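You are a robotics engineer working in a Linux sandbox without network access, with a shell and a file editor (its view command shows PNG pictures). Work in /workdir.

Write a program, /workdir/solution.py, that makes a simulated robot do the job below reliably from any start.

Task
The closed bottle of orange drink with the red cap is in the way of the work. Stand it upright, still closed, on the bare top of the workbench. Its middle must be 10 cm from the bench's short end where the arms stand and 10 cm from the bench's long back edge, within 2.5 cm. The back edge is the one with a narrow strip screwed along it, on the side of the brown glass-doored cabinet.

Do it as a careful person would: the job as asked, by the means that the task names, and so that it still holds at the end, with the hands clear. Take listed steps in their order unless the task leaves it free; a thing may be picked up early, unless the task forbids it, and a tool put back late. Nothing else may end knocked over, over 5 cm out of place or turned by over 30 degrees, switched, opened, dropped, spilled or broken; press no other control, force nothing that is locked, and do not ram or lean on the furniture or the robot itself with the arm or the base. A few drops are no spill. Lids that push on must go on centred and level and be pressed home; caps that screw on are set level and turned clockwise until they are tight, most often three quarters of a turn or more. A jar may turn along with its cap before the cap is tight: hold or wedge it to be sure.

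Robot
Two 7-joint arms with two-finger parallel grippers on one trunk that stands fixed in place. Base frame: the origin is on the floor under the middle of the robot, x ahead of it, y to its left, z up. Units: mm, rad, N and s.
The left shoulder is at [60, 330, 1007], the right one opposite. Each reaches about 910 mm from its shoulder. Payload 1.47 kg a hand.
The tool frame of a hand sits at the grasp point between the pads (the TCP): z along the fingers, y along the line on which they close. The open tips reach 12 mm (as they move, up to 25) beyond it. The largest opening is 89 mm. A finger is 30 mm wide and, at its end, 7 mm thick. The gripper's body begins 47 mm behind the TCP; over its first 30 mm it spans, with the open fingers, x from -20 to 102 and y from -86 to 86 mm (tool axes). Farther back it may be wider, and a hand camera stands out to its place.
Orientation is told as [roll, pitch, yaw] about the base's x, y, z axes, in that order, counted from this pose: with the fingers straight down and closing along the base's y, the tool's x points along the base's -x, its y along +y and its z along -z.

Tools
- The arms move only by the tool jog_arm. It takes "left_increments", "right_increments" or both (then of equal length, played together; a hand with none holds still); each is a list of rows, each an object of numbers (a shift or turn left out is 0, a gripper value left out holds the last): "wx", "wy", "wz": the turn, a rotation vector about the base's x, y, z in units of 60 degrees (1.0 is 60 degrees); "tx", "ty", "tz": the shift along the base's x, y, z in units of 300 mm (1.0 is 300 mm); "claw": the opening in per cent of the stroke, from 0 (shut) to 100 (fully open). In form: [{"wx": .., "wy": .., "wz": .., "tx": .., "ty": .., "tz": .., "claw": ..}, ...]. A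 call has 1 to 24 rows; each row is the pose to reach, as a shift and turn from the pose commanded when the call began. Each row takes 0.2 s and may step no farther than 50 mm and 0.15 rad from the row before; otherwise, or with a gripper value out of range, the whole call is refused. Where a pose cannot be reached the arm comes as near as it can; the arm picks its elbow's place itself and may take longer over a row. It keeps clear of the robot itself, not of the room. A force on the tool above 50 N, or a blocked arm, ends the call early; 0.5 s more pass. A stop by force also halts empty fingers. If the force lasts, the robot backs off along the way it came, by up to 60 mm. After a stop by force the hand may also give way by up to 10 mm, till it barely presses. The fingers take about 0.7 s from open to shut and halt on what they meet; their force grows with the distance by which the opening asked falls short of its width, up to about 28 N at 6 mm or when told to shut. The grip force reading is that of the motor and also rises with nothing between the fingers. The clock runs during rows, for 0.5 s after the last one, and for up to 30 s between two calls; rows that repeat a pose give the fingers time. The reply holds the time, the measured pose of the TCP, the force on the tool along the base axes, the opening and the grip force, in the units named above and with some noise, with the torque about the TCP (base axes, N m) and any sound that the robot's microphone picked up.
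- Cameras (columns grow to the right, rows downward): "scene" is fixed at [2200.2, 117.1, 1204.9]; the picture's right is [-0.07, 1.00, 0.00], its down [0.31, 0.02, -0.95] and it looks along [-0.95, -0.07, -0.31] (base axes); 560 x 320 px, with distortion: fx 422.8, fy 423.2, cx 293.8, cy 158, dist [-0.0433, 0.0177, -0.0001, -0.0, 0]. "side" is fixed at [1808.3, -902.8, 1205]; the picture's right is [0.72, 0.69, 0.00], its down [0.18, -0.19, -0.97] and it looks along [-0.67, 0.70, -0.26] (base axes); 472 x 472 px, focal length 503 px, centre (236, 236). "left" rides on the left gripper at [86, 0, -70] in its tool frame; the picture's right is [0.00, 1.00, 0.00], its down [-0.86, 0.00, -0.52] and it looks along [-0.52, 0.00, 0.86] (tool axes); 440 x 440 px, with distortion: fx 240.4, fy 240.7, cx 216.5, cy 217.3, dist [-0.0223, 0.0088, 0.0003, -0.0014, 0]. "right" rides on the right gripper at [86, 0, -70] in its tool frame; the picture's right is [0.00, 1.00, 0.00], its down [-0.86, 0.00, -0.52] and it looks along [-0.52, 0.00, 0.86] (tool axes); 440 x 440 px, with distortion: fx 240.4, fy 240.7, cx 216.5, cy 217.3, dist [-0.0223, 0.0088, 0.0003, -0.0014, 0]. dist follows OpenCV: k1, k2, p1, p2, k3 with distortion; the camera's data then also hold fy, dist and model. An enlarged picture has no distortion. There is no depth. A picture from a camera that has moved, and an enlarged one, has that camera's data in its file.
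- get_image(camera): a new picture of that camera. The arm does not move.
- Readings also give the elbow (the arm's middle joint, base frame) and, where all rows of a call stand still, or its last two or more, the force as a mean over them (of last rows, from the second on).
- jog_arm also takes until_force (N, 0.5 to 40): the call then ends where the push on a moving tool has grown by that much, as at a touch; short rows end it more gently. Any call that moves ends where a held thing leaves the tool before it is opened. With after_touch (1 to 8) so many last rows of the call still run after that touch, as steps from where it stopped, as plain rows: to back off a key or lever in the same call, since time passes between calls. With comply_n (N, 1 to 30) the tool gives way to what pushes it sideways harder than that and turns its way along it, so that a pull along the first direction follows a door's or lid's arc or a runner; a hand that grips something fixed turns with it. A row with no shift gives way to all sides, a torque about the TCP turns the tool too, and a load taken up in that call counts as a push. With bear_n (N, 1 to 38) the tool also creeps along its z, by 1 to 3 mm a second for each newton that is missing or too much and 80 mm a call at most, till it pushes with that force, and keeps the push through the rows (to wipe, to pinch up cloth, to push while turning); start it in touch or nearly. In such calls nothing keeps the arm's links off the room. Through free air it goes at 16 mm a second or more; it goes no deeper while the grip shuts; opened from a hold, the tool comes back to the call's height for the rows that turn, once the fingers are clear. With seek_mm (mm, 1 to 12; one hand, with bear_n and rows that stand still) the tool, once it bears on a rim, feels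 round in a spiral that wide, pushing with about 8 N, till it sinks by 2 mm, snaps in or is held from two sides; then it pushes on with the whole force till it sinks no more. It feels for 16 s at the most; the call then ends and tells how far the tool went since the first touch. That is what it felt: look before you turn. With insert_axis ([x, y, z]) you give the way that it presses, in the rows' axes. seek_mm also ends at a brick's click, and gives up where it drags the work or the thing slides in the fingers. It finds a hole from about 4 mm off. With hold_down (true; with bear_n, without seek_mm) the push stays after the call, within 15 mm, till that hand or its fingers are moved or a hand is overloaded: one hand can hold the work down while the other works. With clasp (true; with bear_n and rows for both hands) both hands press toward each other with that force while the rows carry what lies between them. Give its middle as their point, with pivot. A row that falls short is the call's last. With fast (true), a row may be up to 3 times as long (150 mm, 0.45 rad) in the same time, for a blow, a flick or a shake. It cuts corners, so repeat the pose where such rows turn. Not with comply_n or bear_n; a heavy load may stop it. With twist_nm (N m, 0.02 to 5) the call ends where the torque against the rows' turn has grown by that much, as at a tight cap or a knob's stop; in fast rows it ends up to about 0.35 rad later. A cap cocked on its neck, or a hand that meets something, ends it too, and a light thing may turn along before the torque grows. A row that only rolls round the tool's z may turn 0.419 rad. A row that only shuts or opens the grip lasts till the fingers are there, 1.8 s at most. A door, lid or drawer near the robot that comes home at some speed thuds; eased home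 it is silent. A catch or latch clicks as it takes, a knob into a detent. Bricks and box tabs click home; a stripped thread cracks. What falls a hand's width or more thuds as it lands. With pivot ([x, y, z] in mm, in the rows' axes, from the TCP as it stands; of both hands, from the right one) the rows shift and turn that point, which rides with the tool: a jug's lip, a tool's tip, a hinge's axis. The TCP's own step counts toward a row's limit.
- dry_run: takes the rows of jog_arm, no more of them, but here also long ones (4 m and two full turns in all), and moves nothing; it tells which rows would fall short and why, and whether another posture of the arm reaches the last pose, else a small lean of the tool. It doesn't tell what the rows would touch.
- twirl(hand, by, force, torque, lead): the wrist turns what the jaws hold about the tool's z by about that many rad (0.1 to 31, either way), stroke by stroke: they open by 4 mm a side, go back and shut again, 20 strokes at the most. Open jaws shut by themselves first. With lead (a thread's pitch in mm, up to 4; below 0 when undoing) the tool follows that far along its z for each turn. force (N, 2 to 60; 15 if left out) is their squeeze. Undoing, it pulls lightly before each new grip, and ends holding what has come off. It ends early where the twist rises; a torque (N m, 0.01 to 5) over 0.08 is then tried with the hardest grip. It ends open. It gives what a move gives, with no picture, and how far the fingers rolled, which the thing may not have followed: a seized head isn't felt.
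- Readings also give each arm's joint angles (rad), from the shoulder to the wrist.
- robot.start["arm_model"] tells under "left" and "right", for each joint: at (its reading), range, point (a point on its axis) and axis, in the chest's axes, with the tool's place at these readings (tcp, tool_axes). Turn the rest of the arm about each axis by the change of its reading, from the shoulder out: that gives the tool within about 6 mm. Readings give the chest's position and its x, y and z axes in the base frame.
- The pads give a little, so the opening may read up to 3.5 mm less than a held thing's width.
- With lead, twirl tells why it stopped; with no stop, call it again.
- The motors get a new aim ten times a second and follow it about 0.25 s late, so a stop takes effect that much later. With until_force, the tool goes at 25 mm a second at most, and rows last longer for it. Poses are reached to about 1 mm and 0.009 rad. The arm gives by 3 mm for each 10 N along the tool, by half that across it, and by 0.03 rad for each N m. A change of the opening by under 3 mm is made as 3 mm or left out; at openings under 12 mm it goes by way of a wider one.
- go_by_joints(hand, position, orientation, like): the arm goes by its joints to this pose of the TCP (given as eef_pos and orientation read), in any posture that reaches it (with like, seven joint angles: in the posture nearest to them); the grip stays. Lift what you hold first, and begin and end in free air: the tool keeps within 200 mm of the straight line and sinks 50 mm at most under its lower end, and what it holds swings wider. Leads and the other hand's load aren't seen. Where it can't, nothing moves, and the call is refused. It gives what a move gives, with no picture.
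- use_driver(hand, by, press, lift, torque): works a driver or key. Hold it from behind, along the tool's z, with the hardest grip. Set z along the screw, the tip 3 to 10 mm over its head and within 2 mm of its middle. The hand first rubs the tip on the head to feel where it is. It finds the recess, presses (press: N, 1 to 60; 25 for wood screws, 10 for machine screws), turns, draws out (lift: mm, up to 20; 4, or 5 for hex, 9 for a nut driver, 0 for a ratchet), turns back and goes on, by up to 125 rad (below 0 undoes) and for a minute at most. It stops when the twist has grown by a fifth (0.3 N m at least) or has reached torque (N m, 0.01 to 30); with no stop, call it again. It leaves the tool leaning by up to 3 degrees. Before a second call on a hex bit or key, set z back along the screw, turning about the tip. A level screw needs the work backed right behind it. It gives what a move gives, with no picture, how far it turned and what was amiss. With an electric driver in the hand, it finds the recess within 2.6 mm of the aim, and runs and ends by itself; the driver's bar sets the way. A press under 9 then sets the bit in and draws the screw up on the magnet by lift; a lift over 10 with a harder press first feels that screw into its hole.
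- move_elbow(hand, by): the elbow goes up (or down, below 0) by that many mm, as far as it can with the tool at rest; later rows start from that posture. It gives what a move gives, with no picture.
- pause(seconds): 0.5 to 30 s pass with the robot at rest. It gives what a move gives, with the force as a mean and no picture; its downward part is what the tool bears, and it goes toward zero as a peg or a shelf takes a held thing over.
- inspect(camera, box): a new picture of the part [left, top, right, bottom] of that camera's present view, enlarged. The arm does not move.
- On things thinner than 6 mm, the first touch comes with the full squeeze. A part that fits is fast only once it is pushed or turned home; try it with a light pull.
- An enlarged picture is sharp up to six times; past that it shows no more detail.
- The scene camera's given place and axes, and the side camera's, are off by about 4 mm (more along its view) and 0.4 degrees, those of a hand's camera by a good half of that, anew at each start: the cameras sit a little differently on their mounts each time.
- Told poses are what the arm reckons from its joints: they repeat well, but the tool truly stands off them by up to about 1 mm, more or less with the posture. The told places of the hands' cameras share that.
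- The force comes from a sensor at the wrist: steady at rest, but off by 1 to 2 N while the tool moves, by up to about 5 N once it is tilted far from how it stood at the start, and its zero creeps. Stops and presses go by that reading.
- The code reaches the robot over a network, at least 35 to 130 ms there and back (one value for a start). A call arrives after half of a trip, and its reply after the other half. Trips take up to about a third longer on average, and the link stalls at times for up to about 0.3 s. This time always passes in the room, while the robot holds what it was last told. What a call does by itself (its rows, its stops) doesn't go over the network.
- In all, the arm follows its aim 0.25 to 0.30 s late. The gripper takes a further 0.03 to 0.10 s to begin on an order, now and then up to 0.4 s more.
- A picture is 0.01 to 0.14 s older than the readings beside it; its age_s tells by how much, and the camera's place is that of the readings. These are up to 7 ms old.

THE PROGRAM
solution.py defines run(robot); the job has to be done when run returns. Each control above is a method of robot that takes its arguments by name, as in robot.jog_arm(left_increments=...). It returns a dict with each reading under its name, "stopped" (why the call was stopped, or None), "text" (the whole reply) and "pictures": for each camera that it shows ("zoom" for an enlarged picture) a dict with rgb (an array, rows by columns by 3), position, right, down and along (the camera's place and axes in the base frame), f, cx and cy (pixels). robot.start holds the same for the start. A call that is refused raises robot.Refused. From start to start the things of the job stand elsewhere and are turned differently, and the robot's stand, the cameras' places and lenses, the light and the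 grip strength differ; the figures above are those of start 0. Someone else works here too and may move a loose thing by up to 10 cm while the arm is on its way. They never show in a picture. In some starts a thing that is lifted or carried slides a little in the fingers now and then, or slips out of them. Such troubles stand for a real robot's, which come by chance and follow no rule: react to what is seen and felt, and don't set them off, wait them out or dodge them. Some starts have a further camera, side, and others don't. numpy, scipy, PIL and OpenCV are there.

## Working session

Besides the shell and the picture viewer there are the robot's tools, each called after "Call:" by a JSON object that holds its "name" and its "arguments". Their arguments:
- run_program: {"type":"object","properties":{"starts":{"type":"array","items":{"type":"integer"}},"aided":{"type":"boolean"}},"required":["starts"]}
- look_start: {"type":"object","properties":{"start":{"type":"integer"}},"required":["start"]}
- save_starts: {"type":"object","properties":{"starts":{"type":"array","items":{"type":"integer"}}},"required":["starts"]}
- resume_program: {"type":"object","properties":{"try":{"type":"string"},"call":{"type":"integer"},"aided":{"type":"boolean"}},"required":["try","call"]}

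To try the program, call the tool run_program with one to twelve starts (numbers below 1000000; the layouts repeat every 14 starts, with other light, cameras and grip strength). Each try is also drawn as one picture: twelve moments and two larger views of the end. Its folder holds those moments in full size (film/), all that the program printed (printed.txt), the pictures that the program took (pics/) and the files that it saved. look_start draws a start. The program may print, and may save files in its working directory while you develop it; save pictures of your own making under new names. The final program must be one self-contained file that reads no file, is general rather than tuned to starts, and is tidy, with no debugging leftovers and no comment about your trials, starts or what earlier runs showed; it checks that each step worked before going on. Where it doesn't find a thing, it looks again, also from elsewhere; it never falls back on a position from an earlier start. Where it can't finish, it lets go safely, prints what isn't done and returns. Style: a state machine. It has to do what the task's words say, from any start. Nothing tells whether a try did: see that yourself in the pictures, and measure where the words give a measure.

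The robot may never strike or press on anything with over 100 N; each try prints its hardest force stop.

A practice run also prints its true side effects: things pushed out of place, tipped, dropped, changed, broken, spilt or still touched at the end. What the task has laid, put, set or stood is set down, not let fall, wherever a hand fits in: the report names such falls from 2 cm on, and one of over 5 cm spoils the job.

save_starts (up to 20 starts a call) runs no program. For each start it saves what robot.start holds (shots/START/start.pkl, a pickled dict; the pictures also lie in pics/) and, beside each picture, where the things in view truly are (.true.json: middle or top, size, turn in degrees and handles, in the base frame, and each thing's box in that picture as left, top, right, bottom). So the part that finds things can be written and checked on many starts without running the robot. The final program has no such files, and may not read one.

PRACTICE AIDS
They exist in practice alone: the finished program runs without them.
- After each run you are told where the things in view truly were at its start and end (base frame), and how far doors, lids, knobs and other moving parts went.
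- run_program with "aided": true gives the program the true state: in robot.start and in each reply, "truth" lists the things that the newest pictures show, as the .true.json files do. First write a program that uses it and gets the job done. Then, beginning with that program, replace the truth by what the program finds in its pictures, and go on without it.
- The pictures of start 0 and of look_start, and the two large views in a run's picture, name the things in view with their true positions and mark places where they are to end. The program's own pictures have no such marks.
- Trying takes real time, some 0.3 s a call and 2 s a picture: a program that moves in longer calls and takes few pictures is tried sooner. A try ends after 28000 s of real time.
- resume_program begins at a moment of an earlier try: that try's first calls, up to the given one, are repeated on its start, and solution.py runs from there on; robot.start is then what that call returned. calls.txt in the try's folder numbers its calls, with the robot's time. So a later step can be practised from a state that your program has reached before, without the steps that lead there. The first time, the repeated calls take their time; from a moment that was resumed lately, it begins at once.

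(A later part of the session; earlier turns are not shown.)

```bash
cd /workdir && cat parts/a_head.py parts/b_vision.py
```

```text
"""Stand the bottle of orange drink on the workbench, 10 cm from its near end and its back edge.

The program is a state machine (class Job). It finds the bench's corner and the bottle in its
pictures, takes the bottle from the side, carries it low, sets it down by touch and checks it.

Lengths are in mm and angles in rad, in the robot's base frame unless said otherwise.
A hand pose is (x, y, z, heading, pitch): the fingers point along the heading and `pitch` below
level, they close along a level line, and the hand's camera is on top.
"""
from itertools import product

import cv2
import numpy as np
from scipy.ndimage import maximum_filter
from scipy.optimize import least_squares
from scipy.spatial.transform import Rotation

DEG = np.pi / 180
UP = np.array([0.0, 0.0, 1.0])

# The furniture. Bench coordinates are (distance from the back edge, distance from the near end).
BENCH_HEIGHT = 720.0
BENCH_WIDTH = 780.0
STRIP_WIDTH = 52
PANEL_THICKNESS = 18.0      # a loose panel covers part of the top
TOOL_HEIGHT = 45.0          # of what lies flat on the bench or the panel
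CABINET_CORNER = (-80.0, 460.0)
GOAL = (100.0, 100.0)
GOAL_TOLERANCE = 10.0       # the rest of the job's 25 mm is left for errors of measuring

# The bottle.
BOTTLE_HEIGHT = 192.0
BOTTLE_RADIUS = 29.0
MASS_HEIGHT = 82.0          # of its middle of mass, about which it turns when it slides in the fingers
CAP_RADIUS = 17.0
CAP_HEIGHT = 19.6           # with the red ring under it
CAP_RIMS = ((16.2, 0.0), (17.1, 1.7), (16.8, CAP_HEIGHT))       # radius, depth under the top

# Handling.
GRIP_HEIGHT = 104.0         # over the bottle's foot: above its middle of mass, below its shoulder
GRIP_PITCH = 10 * DEG
GRIP_OPENING = (25.0, 60.0)     # what the fingers read while they have the bottle
APPROACH = (140.0, 95.0, 50.0, -4.0)     # the hand stops and looks this far short of the bottle's axis
CLEAR = 95.0                # the hand draws back so far from the bottle's axis
MOST_SLIDE, MOST_TILT = 18.0, 10 * DEG      # in the fingers; beyond this the bottle is taken anew
CARRY_HEIGHT = BENCH_HEIGHT + PANEL_THICKNESS + 20      # of the bottle's foot
CARRY_LEG = 100.0
FREE_HEIGHT = BENCH_HEIGHT + PANEL_THICKNESS + BOTTLE_HEIGHT + 12   # nothing on the bench is higher
LOOK_HEIGHT = FREE_HEIGHT + 85
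REACH = 900.0
ARM_GAP = 70.0              # the robot keeps its arms this far apart
CAMERA_PLACE = np.array([86.0, 0.0, -70.0])     # in the tool frame
CAMERA_AXES = np.array([[0, 1, 0], [-0.86, 0, -0.52], [-0.52, 0, 0.86]])

MOST_TROUBLES = 8
MOST_ATTEMPTS = 8


class Trouble(Exception):
    """A step did not go as it should."""


def wrap(angle):
    return (angle + np.pi) % (2 * np.pi) - np.pi


def unit(vector):
    return vector / np.linalg.norm(vector, axis=-1, keepdims=True)


def level(heading):
    """The level unit vector(s) with this heading."""
    return np.stack([np.cos(heading), np.sin(heading), np.zeros_like(heading)], axis=-1)


def heading_of(vector):
    return np.arctan2(vector[..., 1], vector[..., 0])


def tool_axes(heading, pitch):
    """The tool's x, y and z axes as columns; takes numbers or arrays."""
    ahead, pitch = level(heading), np.asarray(pitch)[..., None]
    x = np.sin(pitch) * ahead + np.cos(pitch) * UP
    z = np.cos(pitch) * ahead - np.sin(pitch) * UP
    return np.stack([x, np.cross(z, x), z], axis=-1)


class Bench:
    """The corner between the back edge and the near end, and the near end's direction."""

    def __init__(self, corner, yaw):
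        self.corner, self.yaw = np.asarray(corner, float), yaw
        self.axes = np.array([[np.cos(yaw), np.sin(yaw)], [-np.sin(yaw), np.cos(yaw)]])

    def point(self, x, y, height=0.0):
        """Bench coordinates to the base frame."""
        flat = np.stack(np.broadcast_arrays(x, y), axis=-1) @ self.axes + self.corner
        return np.concatenate([flat, np.full_like(flat[..., :1], BENCH_HEIGHT + height)], axis=-1)

    def coordinates(self, points):
        return (points[..., :2] - self.corner) @ self.axes.T

    def is_near(self, other, distance, angle):
        return np.linalg.norm(self.corner - other.corner) < distance and abs(wrap(self.yaw - other.yaw)) < angle

    def holds(self, point, margin):
        """Whether a point is over the bench, or less than `margin` beside it."""
        x, y = self.coordinates(point)
        return -margin < x < BENCH_WIDTH + margin and -margin < y


class Bottle:
    """The middle of the cap's top, and the direction from the foot to it."""

    def __init__(self, top, axis=UP):
        self.top, self.axis = top, axis

    def point(self, height):
        """The point(s) of the axis at this distance from the foot."""
        return self.top + np.multiply.outer(np.subtract(height, BOTTLE_HEIGHT), self.axis)

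    @property
    def upright(self):
        return self.axis[2] > 0.7


# ------------------------------------------------------------------------------------ the pictures

class View:
    """A picture, its camera, and how much each pixel looks like wood, floor, cap and drink."""

    def __init__(self, picture, on_hand):
        self.on_hand = on_hand
        self.position = np.array(picture["position"], float)
        self.axes = np.array([picture["right"], picture["down"], picture["along"]], float)
        self.focal = np.array([picture["f"], picture.get("fy", picture["f"])], float)
        self.centre = np.array([picture["cx"], picture["cy"]], float) - 0.25
        self.lens = np.array(picture.get("dist", np.zeros(5)), float)
        self.rgb = cv2.GaussianBlur(np.asarray(picture["rgb"], np.float32), (0, 0), 0.8)
        self.size = np.array(self.rgb.shape[1::-1])
        red, green, blue = np.moveaxis(self.rgb, -1, 0)
        self.warmth = (red - blue) / np.maximum(red + blue, 100)
        excess = red - green - 2.5 * np.maximum(green - blue, 0)
        self.redness = excess / np.maximum(red, 60)
        self.red = np.uint8((self.redness > 0.3) & (excess > 0.5 * maximum_filter(excess, 5)))
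        self.juice = (green - blue - 0.5 * np.abs(red - green)) / np.maximum(red, 60)

    def project(self, points):
        """The pixels of these points, and whether they are in view."""
        local = (points - self.position) @ self.axes.T
        x, y = np.moveaxis(np.clip(local[..., :2] / np.maximum(local[..., 2:], 1), -2, 2), -1, 0)
        k1, k2, p1, p2, k3 = self.lens
        r2 = x * x + y * y
        scale = 1 + r2 * (k1 + r2 * (k2 + r2 * k3)) + 2 * (p1 * y + p2 * x)
        pixels = self.centre + self.focal * np.stack([x * scale + p2 * r2, y * scale + p1 * r2], axis=-1)
        seen = (local[..., 2] > 1) & (pixels >= 0).all(axis=-1) & (pixels <= self.size - 1).all(axis=-1)
        return pixels, seen & (clear_of_fingers(x, y) if self.on_hand else True)

    def sample(self, image, points):
        """The values of one of the view's images at a 2-D array of points; NaN where out of view."""
        pixels, seen = self.project(points)
        values = cv2.remap(image, pixels.astype(np.float32), None, cv2.INTER_LINEAR)
        values[~seen] = np.nan
        return values

    def rays(self, pixels):
        matrix = np.array([[self.focal[0], 0, self.centre[0]], [0, self.focal[1], self.centre[1]], [0, 0, 1]])
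        flat = cv2.undistortPoints(np.array(pixels, float).reshape(-1, 1, 2), matrix, self.lens).reshape(-1, 2)
        return unit(np.c_[flat, np.ones(len(flat))] @ self.axes)


def clear_of_fingers(x, y):
    """Whether a hand camera sees past its own open gripper in this direction (right/along, down/along)."""
    return (y < 0.66) & ((y < 0.1) | (np.abs(x) < 0.3))


def mean_seen(values, axis, least=1):
    """The mean of the values that are not NaN; it shrinks toward 0 where they are fewer than `least`."""
    return np.nansum(values, axis=axis) / np.maximum(np.isfinite(values).sum(axis=axis), least)


def find_benches(views):
    """Rough places of the bench, the likeliest first.

    The pictures are laid onto the plane of the bench's top. There the bench is a rectangle that is
    wooden in all of them, and no picture may show the blue floor in it."""
    cell = 10
    xs, ys = np.arange(-200, 1700, cell), np.arange(-1400, 1400, cell)
    plane = np.stack(np.broadcast_arrays(xs[None, :], ys[:, None], BENCH_HEIGHT), axis=-1)
    warmth = np.array([view.sample(view.warmth, plane) for view in views])
    surveyed = np.isfinite(warmth[[view.on_hand for view in views]]).any(axis=0)
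    floor = np.nan_to_num(np.clip(-warmth / 0.1 - 1, 0, 1)).max(axis=0)
    wood = mean_seen(np.clip(warmth / 0.05, 0, 1), axis=0) * (1 - floor)
    top = np.float32(np.where(surveyed, 1.5 * wood - 0.5, -0.5 * floor) - 0.5 * floor)
    too_far = np.hypot(plane[..., 0], np.maximum(np.abs(plane[..., 1]) - 330, 0)) > 1100

    offsets = np.stack(np.meshgrid(*[np.arange(-1200, 1201, cell)] * 2), axis=-1)
    found = []
    for yaw in np.arange(-180, 180, 2.5) * DEG:
        x, y = np.moveaxis(Bench((0, 0), yaw).coordinates(offsets), -1, 0)
        depth = np.where(y < 900, np.minimum.reduce([x, y, BENCH_WIDTH - x]), -np.inf)
        rim = np.clip(depth / cell, -1, 1) * (np.abs(depth) < 50) * np.where(np.hypot(x, y) < 350, 2, 1)
        score = cv2.filter2D(top, -1, np.float32(rim), borderType=cv2.BORDER_CONSTANT)
        score -= 2 * cv2.filter2D(floor, -1, np.float32(depth > 20), borderType=cv2.BORDER_CONSTANT)
        score[too_far] = -np.inf
        row, column = np.unravel_index(score.argmax(), score.shape)
        found.append((score.max(), Bench((xs[column], ys[row]), yaw)))
    benches = []
    for _, bench in sorted(found, key=lambda each: -each[0]):
        if not any(bench.is_near(other, 100, 15 * DEG) for other in benches):
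            benches.append(bench)
    return benches[:3]


def measure_corner(view, rough):
    """The bench as a close picture shows it, or None where the picture does not show, near the rough
    place, the near end, the back edge and the seam of the strip along it."""
    across = np.arange(-70.0, 130)          # the lines tried, 1 mm apart
    near = np.abs(across) <= 60

    def steps(lines):
        """How sharply wood gives way to something else at each line."""
        inside, outside = np.roll(lines, -2, axis=0), np.roll(lines, 2, axis=0)
        change = np.linalg.norm(inside - outside, axis=-1) / (np.linalg.norm(inside, axis=-1) + 30)
        return mean_seen(np.minimum(change / 0.25, 1) * (inside[..., 0] > inside[..., 2]), axis=1, least=40)

    def seams(lines):
        """How much each line is darker than the wood on both its sides."""
        grey = lines.sum(axis=-1) + 30
        sides = np.minimum(np.roll(grey, -4, axis=0), np.roll(grey, 4, axis=0))
        return mean_seen(np.clip((sides / grey - 1) / 0.08, 0, 1), axis=1, least=40)

    fits = []
    for turn in np.arange(-6, 6.1, 0.25) * DEG:
        bench = Bench(rough.corner, rough.yaw + turn)
        back = view.sample(view.rgb, bench.point(across[:, None], np.arange(20.0, 440, 3)))
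        end = view.sample(view.rgb, bench.point(np.arange(20.0, 290, 3), across[:, None]))
        back_step, end_step = steps(back), steps(end)
        seam = np.roll(maximum_filter(seams(back), 5), -STRIP_WIDTH)
        x, y = np.argmax((back_step + seam) * near), np.argmax(end_step * near)
        fits.append(((back_step[x], seam[x], end_step[y]), Bench(bench.point(across[x], across[y])[:2], bench.yaw)))
    evidence, bench = max(fits, key=lambda fit: sum(fit[0]))
    return bench if min(evidence) > 0.45 else None


def red_patches(view):
    """The outline of each red patch, the direction to it, and its distance if it were the cap.
    Hollows in the outline, as glare makes them, are left out."""
    outlines, _ = cv2.findContours(view.red, cv2.RETR_EXTERNAL, cv2.CHAIN_APPROX_NONE)
    for outline in sorted(outlines, key=len, reverse=True)[:12]:
        if len(outline) >= 8:
            hull = cv2.convexHull(outline)
            outline = np.array([point for point in outline[:, 0].tolist() if cv2.pointPolygonTest(hull, point, True) < 2])
            rays = view.rays(outline)
            middle = unit(rays.mean(axis=0))
            spread = np.linalg.norm(rays - middle, axis=1).mean() + 0.5 / view.focal[0]
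            yield outline, middle, CAP_RADIUS / spread


def likeness(view, bottle):
    """How much the view shows this bottle, 0 to 1: a red cap, and orange that ends at its sides."""
    body = bottle.point(np.linspace(20, 125, 8))
    side = (BOTTLE_RADIUS + 16) * unit(np.cross(bottle.axis, body - view.position))
    middle, *sides = view.sample(view.juice, np.array([body, body + side, body - side]))
    contrast = np.clip((middle - np.fmax(*sides)) / 0.08, 0, 1) * (middle > 0.1)
    cap = view.sample(view.redness, bottle.point([[BOTTLE_HEIGHT - CAP_HEIGHT / 2]]))
    return mean_seen(contrast, axis=0, least=4) * (0.4 + 0.6 * (cap[0, 0] > 0.25))


def find_bottle(views, bench):
    """The bottle, standing or lying on the bench or the panel, or None."""
    guesses = []
    for view in (view for view in views if view.on_hand):
        for (_, ray, distance), support in product(red_patches(view), (0, PANEL_THICKNESS)):
            for height, axes in ((BOTTLE_HEIGHT - CAP_HEIGHT / 2, [UP]),
                                 (BOTTLE_RADIUS, level(np.arange(0, 360, 6) * DEG))):
                reach = (BENCH_HEIGHT + support + height - view.position[2]) / ray[2]
                cap = view.position + reach * ray
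                if 0.6 < reach / distance < 1.5 and bench.holds(cap, 200):
                    guesses += [Bottle(cap + axis * CAP_HEIGHT / 2, axis) for axis in axes]
    scores = [sum(likeness(view, guess) for view in views) for guess in guesses]
    return guesses[np.argmax(scores)] if max(scores, default=0) > 0.7 else None


def measure_bottle(view, expected, within, pivot=None):
    """The bottle from the outline of its cap in a close picture, or None if no cap is so near to the
    expected one. Its axis passes through `pivot` if that is given, and is as expected otherwise."""
    angles = np.linspace(0, 2 * np.pi, 90, endpoint=False)
    normals = np.c_[np.cos(angles), np.sin(angles)]

    def bottle(top):
        return Bottle(top, expected.axis if pivot is None else unit(top - pivot))

    def misses(top, outline):
        """How many pixels each point of the outline lies outside the cap's."""
        axis = bottle(top).axis
        first = unit(np.cross(axis, view.axes[2]))
        ring = normals @ [first, np.cross(axis, first)]
        rims = np.concatenate([top + radius * ring - depth * axis for radius, depth in CAP_RIMS])
        return (outline @ normals.T - (view.project(rims)[0] @ normals.T).max(axis=0)).max(axis=1) + 0.65

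    for outline, ray, distance in red_patches(view):
        top = view.position + distance * ray + expected.axis * CAP_HEIGHT / 2
        outline = outline[((outline > 0) & (outline < view.size - 1)).all(axis=1)]
        if len(outline) < 30 or np.linalg.norm(top - expected.top) > within + 0.4 * distance:
            continue
        for loss in ("soft_l1", "cauchy"):
            top = least_squares(misses, top, args=(outline,), loss=loss, f_scale=0.7, max_nfev=40).x
        on_outline = np.abs(misses(top, outline)) < 1 + 0.5 * view.focal[0] / distance
        if on_outline.mean() > 0.55 and np.linalg.norm(top - expected.top) < within:
            return bottle(top)
    return None


def is_bare(views, spot):
    """Whether a picture shows plain wood all round this spot, with no thing and no edge on it."""
    rings = np.multiply.outer(np.linspace(5, 55, 11), level(np.arange(0, 360, 10) * DEG))
    disc = np.r_[spot[:2], BENCH_HEIGHT + PANEL_THICKNESS] + rings
    for view in views:
        colours = view.sample(view.rgb, disc).reshape(-1, 3)
        if view.on_hand and np.isfinite(colours).all():
            usual = np.median(colours, axis=0)
            oddness = np.linalg.norm(colours - usual, axis=1) / np.linalg.norm(usual)
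            if usual[0] > 1.1 * usual[2] and np.percentile(oddness, 98) < 0.12:
                return True
    return False
```

```bash
cd /workdir && cat parts/c_arm.py
```

```text
# ---------------------------------------------------------------------------------------- the arms

class Arm:
    """One arm: its readings, a model of its joints and links, and its moves."""

    FINGERS_DOWN = np.diag([-1.0, 1.0, -1.0])       # the tool axes at orientation [0, 0, 0]
    # Balls that cover the hand (tool frame) and, with the links', the whole arm.
    HAND_BALLS = np.array([[0, 0, -120], [0, 52, -50], [0, -52, -50], [0, 48, 0], [0, -48, 0],
                           [95, 0, -80], [-42, 0, -90]], float)
    RADII = np.array([80, 80, 65, 65, 60, 55, 55, 38, 38, 20, 20, 32, 24], float)
    LINKS = 6

    def __init__(self, robot, name):
        self.robot, self.name, self.readings = robot, name, dict(robot.start)
        self.side = 1 if name == "left" else -1
        model = robot.start["arm_model"][name]
        chest, chest_axes = np.array(robot.start["chest position"]), np.array(robot.start["chest axes"])
        self.model_joints = np.array(model["at"])
        self.lowest, self.highest = np.array(model["range"]).T
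        self.model_points = np.array(model["point"]) @ chest_axes + chest
        self.model_axes = np.array(model["axis"]) @ chest_axes
        self.model_tcp = np.array(model["tcp"]) @ chest_axes + chest
        self.model_tool = (np.array(model["tool_axes"]) @ chest_axes).T
        self.shoulder = self.model_points[0]

    # Readings

    def reading(self, name):
        return np.array(self.readings[f"{self.name}_{name}"], float)

    @property
    def joints(self):
        return self.reading("joint angles")

    @property
    def axes(self):
        return Rotation.from_euler("xyz", self.reading("orientation")).as_matrix() @ self.FINGERS_DOWN

    @property
    def pose(self):
        x, y, z = self.axes.T
        return np.r_[self.reading("eef_pos"), np.arctan2(y[0], -y[1]), np.arctan2(-z[2], x[2])]

    @property
    def has_bottle(self):
        return GRIP_OPENING[0] < self.reading("opening") < GRIP_OPENING[1]

    def look(self):
        self.call("get_image", camera=self.name)
        return View(self.readings["pictures"][self.name], on_hand=True)

    def weigh(self):
        """The upward force on the tool, at rest."""
        self.call("pause", seconds=0.5)
        return self.reading("mean force")[2]

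    # The model; its methods work on many postures (rows of joint angles) at once

    def chain(self, joints):
        """The joints' points and axes, the TCP and the tool axes."""
        turn, shift = np.tile(np.eye(3), (len(joints), 1, 1)), np.zeros((len(joints), 3))
        points, axes = [], []
        for point, axis, angle in zip(self.model_points, self.model_axes, (joints - self.model_joints).T):
            points.append(turn @ point + shift)
            axes.append(turn @ axis)
            turn = turn @ Rotation.from_rotvec(np.outer(angle, axis)).as_matrix()
            shift = points[-1] - turn @ point
        return np.stack(points, 1), np.stack(axes, 1), turn @ self.model_tcp + shift, turn @ self.model_tool

    def solve(self, poses, joints, rounds):
        """Reach the poses by the least joint motion, as the arm does. Gives the postures and their
        ease: 1 or more is comfortable, 0 or less is out of reach, stretched or at a joint's limit."""
        wanted = tool_axes(poses[:, 3], poses[:, 4])
        for _ in range(rounds):
            points, axes, tcp, tool = self.chain(joints)
            miss = np.c_[(poses[:, :3] - tcp) / 300, Rotation.from_matrix(wanted @ tool.mT).as_rotvec()]
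            jacobian = np.concatenate([np.cross(axes, tcp[:, None] - points) / 300, axes], axis=2).mT
            square = jacobian @ jacobian.mT
            change = (jacobian.mT @ np.linalg.solve(square + 1e-3 * np.eye(6), miss[..., None]))[..., 0]
            change /= np.maximum(1, np.abs(change).max(axis=1, keepdims=True) / 0.4)
            joints = np.clip(joints + change, self.lowest, self.highest)
        to_limit = np.minimum(joints - self.lowest, self.highest - joints).min(axis=1)
        mobility = np.sqrt(np.abs(np.linalg.eigvalsh(square)[:, 0]))
        ease = np.minimum.reduce([(to_limit - 0.08) / 0.35, (joints[:, 3] - 0.5) / 0.5, (mobility - 0.03) / 0.15])
        return joints, np.where(np.abs(miss).max(axis=1) < 0.01, ease, -1.0)

    def postures(self, poses):
        """Several postures for each pose: the pose's index, the joint angles and their ease."""
        seeds = np.array([[-0.6 * swing, 0.2, swing, 1.9, wrist, 0.6, -wrist]
                          for swing, wrist in product((-0.8, 0.0, 0.8), (-2.0, 0.0, 2.0))])
        index = np.repeat(np.arange(len(poses)), len(seeds))
        joints = np.tile(seeds, (len(poses), 1))
        joints[:, 0] += heading_of(poses[index, :3] - self.shoulder) * self.model_axes[0, 2]
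        return (index, *self.solve(poses[index], joints, 30))

    def balls(self, joints):
        points, _, tcp, tool = self.chain(joints)
        elbow, wrist = points[:, 3], points[:, 4]
        links = [(self.shoulder + elbow) / 2, elbow, (2 * elbow + wrist) / 3, (elbow + 2 * wrist) / 3,
                 wrist, points[:, 6]]
        return np.concatenate([np.stack(links, 1), tcp[:, None] + self.HAND_BALLS @ tool.mT], axis=1)

    # Moves

    def call(self, control, **arguments):
        try:
            reply = getattr(self.robot, control)(**arguments)
        except self.robot.Refused as refusal:
            raise Trouble(f"{control} was refused: {refusal}") from refusal
        self.readings.update(reply)
        return reply.get("stopped")

    def rows(self, poses):
        """The argument of jog_arm or dry_run that leads from here through these poses."""
        turns = Rotation.from_matrix(tool_axes(poses[:, 3], poses[:, 4]) @ self.axes.T).as_rotvec()
        values = np.c_[(poses[:, :3] - self.pose[:3]) / 300, turns / (60 * DEG)]
        rows = [dict(zip(("tx", "ty", "tz", "wx", "wy", "wz"), row)) for row in values.tolist()]
        return {f"{self.name}_increments": rows}

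    def can_follow(self, poses):
        self.call("dry_run", **self.rows(poses[:24]))
        return "fall short" not in self.readings["text"]

    def jog(self, pose, step, **options):
        """Go straight toward a pose in rows of `step` mm. Gives the reason for a stop, or None."""
        while True:
            change = pose - self.pose
            change[3] = wrap(change[3])
            count = int(max(np.linalg.norm(change[:3]) / step, np.abs(change[3:]).sum() / 0.1)) + 1
            way = np.linspace(self.pose, self.pose + change, count + 1)[1:25]
            stopped = self.call("jog_arm", **self.rows(way), **options)
            if stopped or count <= 24:
                return stopped
            if not self.is_at(way[-1], 10, 5 * DEG):
                return "it fell short"

    def is_at(self, pose, distance=2.0, angle=DEG):
        miss = pose - self.pose
        return np.linalg.norm(miss[:3]) < distance and np.abs(wrap(miss[3:])).max() < angle

    def check_arrival(self, pose, stopped):
        if stopped or not self.is_at(pose, 6, 3 * DEG):
            raise Trouble(f"the {self.name} hand did not get to its place: {stopped or 'it fell short'}")

    def move(self, pose, step=30.0):
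        """Go straight to a pose and check that the hand got there."""
        if not self.is_at(pose):
            self.check_arrival(pose, self.jog(pose, step))

    def swing(self, joints):
        """Go to a posture by the joints, in short legs so that the arm keeps to the way checked."""
        legs = int(np.abs(joints - self.joints).max() / 1.3) + 1
        way = np.linspace(self.joints, joints, legs + 1)[1:]
        for via, tcp, tool in zip(way, *self.chain(way)[2:]):
            orientation = Rotation.from_matrix(tool @ self.FINGERS_DOWN).as_euler("xyz")
            stopped = self.call("go_by_joints", hand=self.name, position=tcp.tolist(),
                                orientation=orientation.tolist(), like=via.tolist())
            if stopped or np.abs(self.joints - via).max() > 0.4:
                raise Trouble(f"the {self.name} arm did not get to its posture: {stopped or 'it chose another'}")

    def set_claw(self, per_cent):
        self.call("jog_arm", **{f"{self.name}_increments": [{"claw": per_cent}]})


class Planner:
    """Chooses postures and ways that keep the arms in reach and clear of the room and each other."""

    def __init__(self, arms):
        self.arms, self.bench = arms, None

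    def other(self, arm):
        return next(each for each in self.arms if each is not arm)

    def clearance(self, arm, joints, floor, hand_floor):
        """The least gap of each posture to the robot itself, the cabinet and two heights:
        `floor` for the links and `hand_floor` for the hand."""
        balls = arm.balls(joints)
        other = self.other(arm)
        to_other = np.linalg.norm(balls[:, :, None] - other.balls(other.joints[None]), axis=-1) - Arm.RADII
        to_mast = np.linalg.norm(balls[..., :2] - (-90, 0), axis=-1) - 30
        gaps = [to_other.min(axis=-1) - ARM_GAP, to_mast,
                balls[..., 2] - np.where(np.arange(len(Arm.RADII)) < Arm.LINKS, floor, hand_floor)]
        for each in self.arms:
            offset = balls - each.shoulder
            offset[..., 2] = np.maximum(offset[..., 2], 0)
            to_column = np.linalg.norm(offset, axis=-1) - 65
            if each is arm:
                to_column[:, :3] = np.inf
            gaps.append(to_column if each is arm else to_column - ARM_GAP)
        if self.bench is not None:
            outside = (self.bench.coordinates(balls) - CABINET_CORNER) * (1, -1)
            gaps.append(np.linalg.norm(np.maximum(outside, 0), axis=-1))
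        return (np.minimum.reduce(gaps) - Arm.RADII).min(axis=1)

    def way_is_free(self, arm, start, end):
        """Whether the arm can swing between two postures above everything on the bench."""
        gaps = self.clearance(arm, np.linspace(start, end, 30), FREE_HEIGHT, FREE_HEIGHT)
        return gaps.min() >= min(10, gaps[0] - 3, gaps[-1] - 3)

    def home(self, arm):
        """A pose in front of the arm's own shoulder, out of the other arm's way."""
        return np.array([350, 330 * arm.side, 1130, 0, 75 * DEG])

    def route(self, arm, joints):
        """The postures to pass on the way to this one, or None."""
        ends = arm.chain(np.array([arm.joints, joints]))[2]
        stops = np.array([self.home(arm)] + [np.r_[end[:2], 1130, heading_of(end - arm.shoulder), pitch]
                                             for end, pitch in product(ends, (30 * DEG, 70 * DEG))])
        _, vias, ease = arm.postures(stops)
        vias = vias[(ease > 0) & (self.clearance(arm, vias, FREE_HEIGHT, FREE_HEIGHT) > 10)]
        detours = np.abs(vias - arm.joints).sum(axis=1) + np.abs(vias - joints).sum(axis=1)
        for route in [[joints]] + [[via, joints] for via in vias[np.argsort(detours)]]:
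            if all(self.way_is_free(arm, *leg) for leg in zip([arm.joints] + route, route)):
                return route
        return None

    def travel(self, arm, ways, merits=0.0):
        """Swing the arm to the beginning of the best of these ways (each a row of poses), in a posture
        from which it can follow that way to its end. Gives the way's index, or None if none will do."""
        ways = np.asarray(ways)
        index, first, ease = arm.postures(ways[:, 0])
        ease = np.minimum(ease, self.clearance(arm, first, FREE_HEIGHT, FREE_HEIGHT) / 40)
        effort = 0.05 * np.abs(first - arm.joints).sum(axis=1)
        joints = first
        for poses in ways[index, 1:].swapaxes(0, 1):
            before, (joints, ease_here) = joints, arm.solve(poses, joints, 5)
            gaps = self.clearance(arm, joints, BENCH_HEIGHT + TOOL_HEIGHT, 0)
            ease = np.minimum.reduce([ease, ease_here, gaps / 40])
            effort += 0.03 * np.abs(joints - before).sum(axis=1)
        worth = np.minimum(ease, 1) - effort + np.broadcast_to(merits, len(ways))[index]
        left = [k for k in np.argsort(-worth) if ease[k] > 0.1]
        for _ in range(12):
            if not left:
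                break
            best = left.pop(0)
            way, route = ways[index[best]], self.route(arm, first[best])
            if route is None:
                continue
            for posture in route:
                arm.swing(posture)
            if len(way) == 1 or arm.can_follow(way[1:]):
                return index[best]
            differs = np.abs(ways - way)[:, [0, -1], :3].max(axis=2).min(axis=1) > 1    # at both ends
            left = [k for k in left if differs[index[k]]]
        return None

    def park(self, arm):
        """Bring the arm out of the other's way, unless it is there."""
        home = self.home(arm)
        if np.linalg.norm(arm.pose[:3] - home[:3]) > 20 and self.travel(arm, [[home]]) is None:
            raise Trouble(f"the {arm.name} arm has no free way home")

    def look_at(self, points, places):
        """A picture of as many of these points as can be, from one of these places, or None."""
        middle = points.mean(axis=0)
        for arm in sorted(self.arms, key=lambda arm: np.linalg.norm(middle - arm.shoulder)):
            poses, merits = [], []
            for place, turn, pitch in product(places, range(-90, 91, 30), range(25, 106, 20)):
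                angles = heading_of(place - arm.shoulder) + turn * DEG, pitch * DEG
                axes = tool_axes(*angles)
                x, y, z = ((points - place) @ axes @ CAMERA_AXES.T).T
                x, y = (x, y) / np.maximum(z, 1)
                seen = (np.abs(x) < 0.85) & (y > -0.85) & clear_of_fingers(x, y)
                if np.linalg.norm(place - arm.shoulder) < REACH and seen.mean() > 0.5:
                    poses.append([np.r_[place - axes @ CAMERA_PLACE, angles]])
                    merits.append(3 * seen.mean() - np.linalg.norm(place - middle) / 400)
            if poses:
                self.park(self.other(arm))
                if self.travel(arm, poses, merits) is not None:
                    return arm.look()
        return None
```

```bash
cd /workdir && cat parts/d_job.py; cat build.sh; cat tmp/inject.py tmp/trace.py tmp/t_plan.py
```

```text
# ----------------------------------------------------------------------------------------- the job
#
# A station is a pose of the bottle: (x, y, z, heading, lean). The point is on its axis at GRIP_HEIGHT,
# the heading is the hand's, and the bottle leans that way: by 0 if it stands, by 90 degrees if it lies.

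def station_of(bottle, heading):
    return np.r_[bottle.point(GRIP_HEIGHT), heading, np.arctan2(bottle.axis @ level(heading), bottle.axis[2])]


def bottle_at(station):
    axis = tool_axes(*station[3:])[:, 0]
    return Bottle(station[:3] + (BOTTLE_HEIGHT - GRIP_HEIGHT) * axis, axis)


def station_over(spot, height, heading, lean=0.0):
    """The station over a spot at which the bottle's lowest point has this height."""
    return np.r_[spot[:2], height + GRIP_HEIGHT * np.cos(lean) + BOTTLE_RADIUS * np.sin(lean), heading, lean]


class Hold:
    """How the hand is placed to the bottle: its offset in the station's axes, and its added pitch."""

    def __init__(self, offset, pitch=GRIP_PITCH):
        self.offset, self.pitch = np.array(offset, float), pitch

    @classmethod
    def short_by(cls, distance):
        """The open hand on its way to or from the bottle."""
        return cls([(distance - APPROACH[-1]) * np.tan(GRIP_PITCH), 0, -distance])

    @classmethod
    def between(cls, pose, bottle):
        """The shut hand, which has the bottle midway between its fingers."""
        station = station_of(bottle, pose[3])
        return cls((pose[:3] - station[:3]) @ tool_axes(*station[3:]) * (1, 0, 1), pose[4] - station[4])

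    @property
    def is_poor(self):
        return self.offset[0] > MOST_SLIDE or abs(self.pitch - GRIP_PITCH) > MOST_TILT

    def pose(self, station):
        return station + np.r_[tool_axes(*station[3:]) @ self.offset, 0, self.pitch]

    def station(self, pose):
        return pose - np.r_[tool_axes(pose[3], pose[4] - self.pitch) @ self.offset, 0, self.pitch]


def above(pose):
    """The hand comes down from there, and goes back up to there."""
    return np.r_[pose[:2], max(pose[2], LOOK_HEIGHT), pose[3:]]


def carrying_stations(first, heading, spot, last_heading):
    """The bottle is lifted, stood up with the given heading if it lies, and taken to over the spot."""
    stations = [station_over(first, CARRY_HEIGHT, *first[3:])]
    turn = wrap(heading - first[3])
    if first[4] > 45 * DEG:
        stations += [station_over(first, CARRY_HEIGHT, first[3] + turn * min(share, 1), first[4] * min(1.5 - share, 1))
                     for share in np.linspace(0, 1.5, 7)[1:]]
    last = station_over(spot, CARRY_HEIGHT, stations[-1][3] + wrap(last_heading - stations[-1][3]))
    legs = max(int(np.linalg.norm(last[:2] - first[:2]) / CARRY_LEG) + 1, 3)
    return stations + list(np.linspace(stations[-1], last, legs + 1)[1:])


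class Job:
    """The state machine. Each state is a method that gives the next state (None at the end) or raises
    Trouble, which leads to `recover`."""

    def __init__(self, robot):
        self.robot = robot
        self.arms = [Arm(robot, "left"), Arm(robot, "right")]
        self.planner = Planner(self.arms)
        pictures = robot.start["pictures"]
        self.fixed_cameras = [name for name in pictures if name not in ("left", "right")]
        self.views = [View(picture, name not in self.fixed_cameras) for name, picture in pictures.items()]
        self.views_are_fresh = True
        self.sweeps = [10 * DEG, 45 * DEG, -25 * DEG]       # outward headings for the surveys to come
        self.bench = self.bottle = None
        self.arm = self.hold = None         # the arm at work, and its hold while it has the bottle
        self.spot = None                    # where the bottle is being taken
        self.headings = None                # of the hand, as it takes the bottle up and sets it down
        self.troubles = self.attempts = 0
        self.last_trouble = None

    def run(self):
        state = self.survey
        while state is not None:
            print(f"state: {state.__name__}")
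            try:
                state = state()
            except Trouble as trouble:
                print(f"trouble: {trouble}")
                self.troubles, self.last_trouble = self.troubles + 1, trouble
                state = self.recover if self.troubles < MOST_TROUBLES else self.give_up

    # Finding things

    def survey(self):
        """Each hand looks down and ahead from high in front of its shoulder."""
        if not self.sweeps:
            self.last_trouble = "the bench's corner was not found"
            return self.give_up
        sweep = self.sweeps.pop(0)
        for arm in sorted(self.arms, key=lambda arm: arm.side * arm.pose[1]):
            arm.move(above(arm.pose))
            down = np.array([390, 220 * arm.side, 1130, sweep * arm.side, 85 * DEG])
            ahead = down + [80, 0, 0, 0, -45 * DEG]
            if self.planner.travel(arm, [[down, ahead]]) is not None:
                self.views.append(arm.look())
                arm.move(ahead)
                self.views.append(arm.look())
        return self.find_corner

    def find_corner(self):
        """Measure the bench's corner from above it, until two pictures from different places agree."""
        for rough in find_benches(self.views)[:2]:
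            self.planner.bench = rough
            edges = np.r_[rough.point(np.linspace(-30, 300, 12), -30), rough.point(-30, np.linspace(-30, 400, 12))]
            places = [rough.point(*place) for place in product((70, 170, 270), (70, 170, 270), (340, 400))]
            found = []
            for _ in range(3):
                view = self.planner.look_at(edges, places)
                if view is None:
                    break
                self.views.append(view)
                places = [place for place in places if np.linalg.norm((place - view.position)[:2]) > 120]
                bench = measure_corner(view, rough)
                for other in found if bench else []:
                    if bench.is_near(other, 10, 1.5 * DEG):
                        self.bench = Bench((bench.corner + other.corner) / 2, (bench.yaw + other.yaw) / 2)
                        self.planner.bench = self.bench
                        return self.find_bottle
                found += [bench] if bench else []
        return self.survey

    def find_bottle(self):
        """Look for the bottle in the pictures at hand, and then over each part of the bench in reach."""
        targets = [self.bench.point(x, y) for x, y in ((550, 200), (200, 200), (550, 550), (200, 550))]
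        if self.bottle is not None:
            targets.insert(0, np.r_[self.bottle.point(GRIP_HEIGHT)[:2], BENCH_HEIGHT])
        views = self.views if self.views_are_fresh else [self.arm.look()] + self.fixed_views()
        self.views_are_fresh = False
        while (bottle := find_bottle(views, self.bench)) is None:
            if not targets:
                raise Trouble("the bottle was not found")
            target = targets.pop(0)
            area = target + [(x, y, 80) for x, y in product((-150, 0, 150), repeat=2)]
            places = target + [(x, y, 450) for x, y in product((-400, -200, 0), (-200, 0, 200))]
            view = self.planner.look_at(area, places)
            views = [view] + self.fixed_views() if view else []
        self.bottle = bottle
        return self.plan

    # Moving the bottle

    def plan(self):
        """Choose an arm and a way, and bring the hand to its beginning. If no arm reaches both the
        bottle and the goal, the bottle first goes to a bare spot nearer to the goal."""
        self.attempts += 1
        if self.attempts > MOST_ATTEMPTS:
            self.last_trouble = self.last_trouble or "the bottle did not stay in its place"
            return self.give_up
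        grip = self.bottle.point(GRIP_HEIGHT)
        for spot in self.destinations():
            def stretch(arm):
                return max(np.linalg.norm(point - arm.shoulder) for point in (grip, spot + GRIP_HEIGHT * UP))

            for arm in sorted((arm for arm in self.arms if stretch(arm) < REACH), key=stretch):
                self.planner.park(self.planner.other(arm))
                turns = np.arange(-90, 91, 15) * DEG
                headings = list(product(heading_of(grip - arm.shoulder) + turns,
                                        heading_of(spot - arm.shoulder) + turns))
                self.arm, self.spot = arm, spot
                best = self.planner.travel(arm, [self.way(*pair) for pair in headings])
                if best is not None:
                    self.headings = headings[best]
                    return self.approach
        raise Trouble("no arm can take the bottle toward its place")

    def approach(self):
        """Bring the open hand round the bottle in short steps, looking before each."""
        if self.arm.reading("opening") < 85:
            self.arm.set_claw(100)
        planned = self.bottle
        for distance in APPROACH:
            self.look_at_bottle()
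            if np.linalg.norm((self.bottle.top - planned.top)[:2]) > 35:
                print("the bottle is not where it was")
                self.withdraw()
                return self.plan
            self.arm.move(Hold.short_by(distance).pose(self.first_station(self.headings[0])), step=25)
        return self.grasp

    def grasp(self):
        self.look_at_bottle()
        if np.linalg.norm(self.bottle.point(GRIP_HEIGHT) - self.arm.pose[:3]) > 15:
            raise Trouble("the bottle is not between the fingers")
        self.arm.set_claw(0)
        if not self.arm.has_bottle:
            raise Trouble("the fingers did not shut on the bottle")
        self.bottle = measure_bottle(self.arm.look(), self.bottle, 20) or self.bottle
        self.hold = Hold.between(self.arm.pose, self.bottle)
        return self.carry

    def carry(self):
        """Take the bottle low over the bench, so that it would not fall far."""
        first = self.hold.station(self.arm.pose)
        for station in carrying_stations(first, self.headings[0], self.spot, self.headings[1]):
            self.bring_to(station)
            if self.hold.is_poor and abs(station[4]) < DEG and is_bare(self.views, station):
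                print("the hold has become poor: the bottle is set down here")
                self.spot = station[:3]
                break
        return self.set_down

    def set_down(self):
        """Lower the upright bottle until the bench bears it."""
        heading = self.arm.pose[3]
        for _ in range(4):
            self.lower(station_over(self.spot, BENCH_HEIGHT - 15, heading))
            self.check_hold()
            if abs(self.hold.station(self.arm.pose)[4]) < 5 * DEG:
                return self.release
            self.bring_to(station_over(self.spot, CARRY_HEIGHT, heading))
        raise Trouble("the bottle keeps tilting in the fingers")

    def release(self):
        self.let_go()
        self.back_off()
        return self.verify

    def verify(self):
        """With the hand clear, check that the bottle stands upright on the bare top, in its place."""
        self.look_at_bottle()
        self.withdraw()
        place = self.bench.coordinates(self.bottle.top)
        height = self.bottle.point(0)[2] - BENCH_HEIGHT
        if not self.bottle.upright or np.linalg.norm(place - GOAL) > GOAL_TOLERANCE:
            return self.plan
        if abs(height) > 0.75 * PANEL_THICKNESS:
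            raise Trouble(f"the bottle stands {height:.0f} mm over the bench's top")
        print(f"done: the bottle stands {place[0]:.0f} mm from the back edge and {place[1]:.0f} mm from the near end")
        return None

    # When something went wrong

    def recover(self):
        """Get the hand free, with the bottle on the bench, and take up the job from there."""
        self.make_safe()
        return self.survey if self.bench is None else self.find_bottle

    def give_up(self):
        try:
            self.make_safe()
        except Trouble as trouble:
            print(f"trouble: {trouble}")
        print(f"not done: the bottle has not been stood in its place ({self.last_trouble})")
        return None

    def make_safe(self):
        """Put a held bottle down nearby, standing or lying as it is held, and take the hand away."""
        if self.hold is not None and self.arm.has_bottle:
            station = self.hold.station(self.arm.pose)
            lean = 0.0 if station[4] < 45 * DEG else 90 * DEG
            spot = next(self.bare_spots(station, within=120), station)
            self.arm.jog(self.hold.pose(station_over(spot, CARRY_HEIGHT, station[3], lean)), step=15)
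            station = self.hold.station(self.arm.pose)
            self.lower(station_over(station, BENCH_HEIGHT - 15, *station[3:]))
        if self.arm is not None:
            self.let_go()
            self.withdraw()

    # Parts of the states

    def fixed_views(self):
        return [View(self.robot.get_image(camera=name)["pictures"][name], on_hand=False)
                for name in self.fixed_cameras]

    def bare_spots(self, point, within):
        """The spots near a point where the bottle could stand, the nearest first."""
        spots = [self.bench.point(x, y) for x, y in product(range(100, 700, 40), range(70, 600, 40))]
        distances = np.linalg.norm(np.array(spots)[:, :2] - point[:2], axis=1)
        return (spots[k] for k in np.argsort(distances) if distances[k] < within and is_bare(self.views, spots[k]))

    def destinations(self):
        """The goal; failing that, some bare spots that are nearer to it than the bottle is."""
        goal = self.bench.point(*GOAL)
        yield goal
        yield from list(self.bare_spots(goal, within=np.linalg.norm((self.bottle.top - goal)[:2]) - 80))[::4]

    def first_station(self, heading):
        """A standing bottle can be taken with any heading, a lying one only with its own."""
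        return station_of(self.bottle, heading if self.bottle.upright else heading_of(self.bottle.axis))

    def way(self, heading, last_heading):
        """All poses of the hand for taking the bottle to its spot with these headings."""
        first = self.first_station(heading)
        stations = carrying_stations(first, heading, self.spot, last_heading)
        last = station_over(self.spot, BENCH_HEIGHT, stations[-1][3])
        begin, end = Hold.short_by(APPROACH[0]).pose(first), Hold.short_by(CLEAR).pose(last)
        return [above(begin), begin, *map(Hold.short_by(APPROACH[-1]).pose, [first, *stations, last]), end, above(end)]

    def look_at_bottle(self):
        """Update the place of the free bottle from the hand's camera."""
        view = self.arm.look()
        expected = self.bottle if self.bottle.upright else find_bottle([view], self.bench) or self.bottle
        bottle = measure_bottle(view, expected, 150)
        if bottle is None or abs(bottle.top[2] - self.bottle.top[2]) > 35:
            raise Trouble("the bottle is not in view")
        self.bottle = bottle

    def check_hold(self):
        """Check that the hand still has the bottle, and update the hold. Gives whether it has changed."""
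        view, pose = self.arm.look(), self.arm.pose
        self.bottle = bottle_at(self.hold.station(pose))
        if not self.arm.has_bottle:
            raise Trouble("the bottle has left the fingers")
        self.bottle = measure_bottle(view, self.bottle, 70, self.bottle.point(MASS_HEIGHT)) or self.bottle
        hold = Hold.between(pose, self.bottle)
        if np.linalg.norm(hold.offset - self.hold.offset) < 3 and abs(hold.pitch - self.hold.pitch) < 2 * DEG:
            return False
        print("the bottle has slid in the fingers")
        self.hold = hold
        return True

    def bring_to(self, station):
        """Bring the held bottle to a station, making up for what it slides in the fingers."""
        for _ in range(4):
            pose = self.hold.pose(station)
            stopped = self.arm.jog(pose, step=20)
            if not self.check_hold():
                return self.arm.check_arrival(pose, stopped)
        raise Trouble("the bottle keeps sliding in the fingers")

    def lower(self, station):
        """Go down toward a station until the bottle touches, and on until its weight is off the hand."""
        hanging = self.arm.weigh()
        if not self.arm.jog(self.hold.pose(station), step=4, until_force=3.0):
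            raise Trouble("the bottle has touched nothing")
        for _ in range(4):
            if self.arm.weigh() > hanging + 2.5:
                return
            self.arm.jog(self.arm.pose - [0, 0, 1.2, 0, 0], step=1)

    def let_go(self):
        self.hold = None
        self.arm.set_claw(100)
        if self.arm.reading("opening") < 80:
            raise Trouble("the fingers did not open")
        if self.bottle.upright:
            self.bottle = Bottle(self.bottle.point(0) + BOTTLE_HEIGHT * UP)

    def back_off(self):
        """Draw the open hand back along its fingers until it is clear of the bottle."""
        pose, fingers = self.arm.pose, self.arm.axes[:, 2]
        missing = CLEAR - (self.bottle.point(GRIP_HEIGHT) - pose[:3]) @ fingers
        if missing > 15 and pose[2] < FREE_HEIGHT:
            pose[:3] -= min(missing, CLEAR) * fingers
            self.arm.jog(pose, step=20)

    def withdraw(self):
        self.back_off()
        self.arm.move(above(self.arm.pose))


def run(robot):
    Job(robot).run()
cd /workdir; cat parts/a_head.py parts/b_vision.py parts/c_arm.py parts/d_job.py $* > solution.py; python -c "import ast;ast.parse(open('solution.py').read())"; wc -l solution.py


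# ---- development: faults of my own making, to exercise the recovery
_traced = run
def run(robot):
    rng=np.random.default_rng(int(np.asarray(robot.start['pictures']['left']['rgb']).sum()))
    bring=Job.bring_to; n=[0]; when=rng.integers(2,5)
    def faulty(self,station):
        n[0]+=1
        if n[0]==when:
            a=self.arm; key=f'{a.name}_increments'; p=a.pose; goal=self.hold.pose(station); goal[3]=p[3]+wrap(goal[3]-p[3])
            if MODE=='drop':
                rows=a.rows(np.linspace(p,goal,7)[1:])
                for k,r in enumerate(rows[key]): r['claw']=70 if 1<=k<=3 else 0
                a.call('jog_arm',**rows)
            if MODE=='topple':
                a.move(p+[0,0,-8,0,28*DEG]); a.set_claw(100); a.call('pause',seconds=1.5); a.set_claw(0)
            print('injected',MODE,'at leg',when)
        return bring(self,station)
    Job.bring_to=faulty
    _traced(robot)


# ---- development trace
_run = run
import builtins
def print(*a):
    line=' '.join(map(str,a))
    with open('trace.txt','a') as f: f.write(line+'\n')
    if not line.startswith((' ','state:')): builtins.print(line)
def run(robot):
    import time
    np.set_printoptions(precision=1,suppress=True,linewidth=200)
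    call=Arm.call
    def traced(self,control,**k):
        r=call(self,control,**k)
        p=self.pose
        if control=='dry_run': print('      dry',self.readings['text'][:200])
        elif control!='get_image':
            print(f"   {self.readings['clock']:6.1f} {control[:5]} {self.name[0]} {p[:3].round()} {np.degrees(p[3:]).round()} open {self.reading('opening')} F {self.reading('force')} q {self.joints} {r or ''}")
        elif 'truth' in self.readings:
            T={t['name']:t for t in self.readings['truth']}; b=T.get('drink bottle'); c=T.get('bottle cap'); d=level(p[3])
            if b:
                e=np.array(b['centre'])-p[:3]; out=f"      truth {b['centre']} tilt {b.get('tilt')} ahead {e@d:.1f} up {e[2]:.1f}"
                if c:
                    a=unit(np.array(c['centre'])-b['centre']); out+=f" lean {np.degrees(np.arcsin(a@d)):.1f} axis at tcp {e@d-e[2]*(a@d)/max(a[2],.1):.1f} cap {c['centre']}"
                print(out)
            else: print('      truth none')
        return r
    Arm.call=traced
    global measure_bottle
    mb=measure_bottle
    def measure_bottle(*a,**k):
        b=mb(*a,**k); print('      seen ',None if b is None else f"{b.point(94)} tilt {np.degrees(np.arccos(min(1,b.axis[2]))):.1f}"); return b
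    _run(robot)
import sys,time,types; sys.path.insert(0,'/workdir/tmp')
from fake import *
S=types.ModuleType('S'); exec(''.join(open(f'/workdir/parts/{n}.py').read() for n in('a_head','b_vision','c_arm','d_job')),S.__dict__)
np.set_printoptions(precision=1,suppress=True,linewidth=200)
def job(s,tool=None):
    st=load(s); t=truth(s); f=Fake(S,st,S.Bench(t['corner'],t['yaw'])); j=S.Job(f); j.bench=j.planner.bench=f.bench
    for a in j.arms:
        a.move(np.maximum(a.pose,[-np.inf,-np.inf,1080,-np.inf,-np.inf])); a.readings=f.r
    for a in sorted(j.arms,key=lambda a:a.side*a.pose[1]): j.planner.park(a)
    return j,f,t
def follow(j,f):
    a=j.arm; low=1e9; ease=9; hmin=1e9
    for p in j.way(*j.headings)[1:]:
        a.move(p); b=a.balls(a.joints[None])[0]; low=min(low,(b[:6,2]-a.RADII[:6]).min()-720); ease=min(ease,a.solve(p[None],a.joints[None],2)[1][0])
    return low,ease
if __name__=='__main__':
  for th in (45,):
    S.TOOL_HEIGHT=th
    for s in ([0,3] if th==75 else range(14)):
        j,f,t=job(s); c=np.array(t['T']['drink bottle']['centre']); j.bottle=S.Bottle(c+[0,0,98]); t0=time.time()
        try:
            j.plan(); dt=time.time()-t0; print(th,s,j.arm.name,np.degrees(j.headings),j.bench.coordinates(c),j.bench.coordinates(j.spot),'low,ease %.0f %.2f'%follow(j,f),'gap',round(f.gap),round(dt,1))
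        except S.Trouble as e: print(th,s,e)
```

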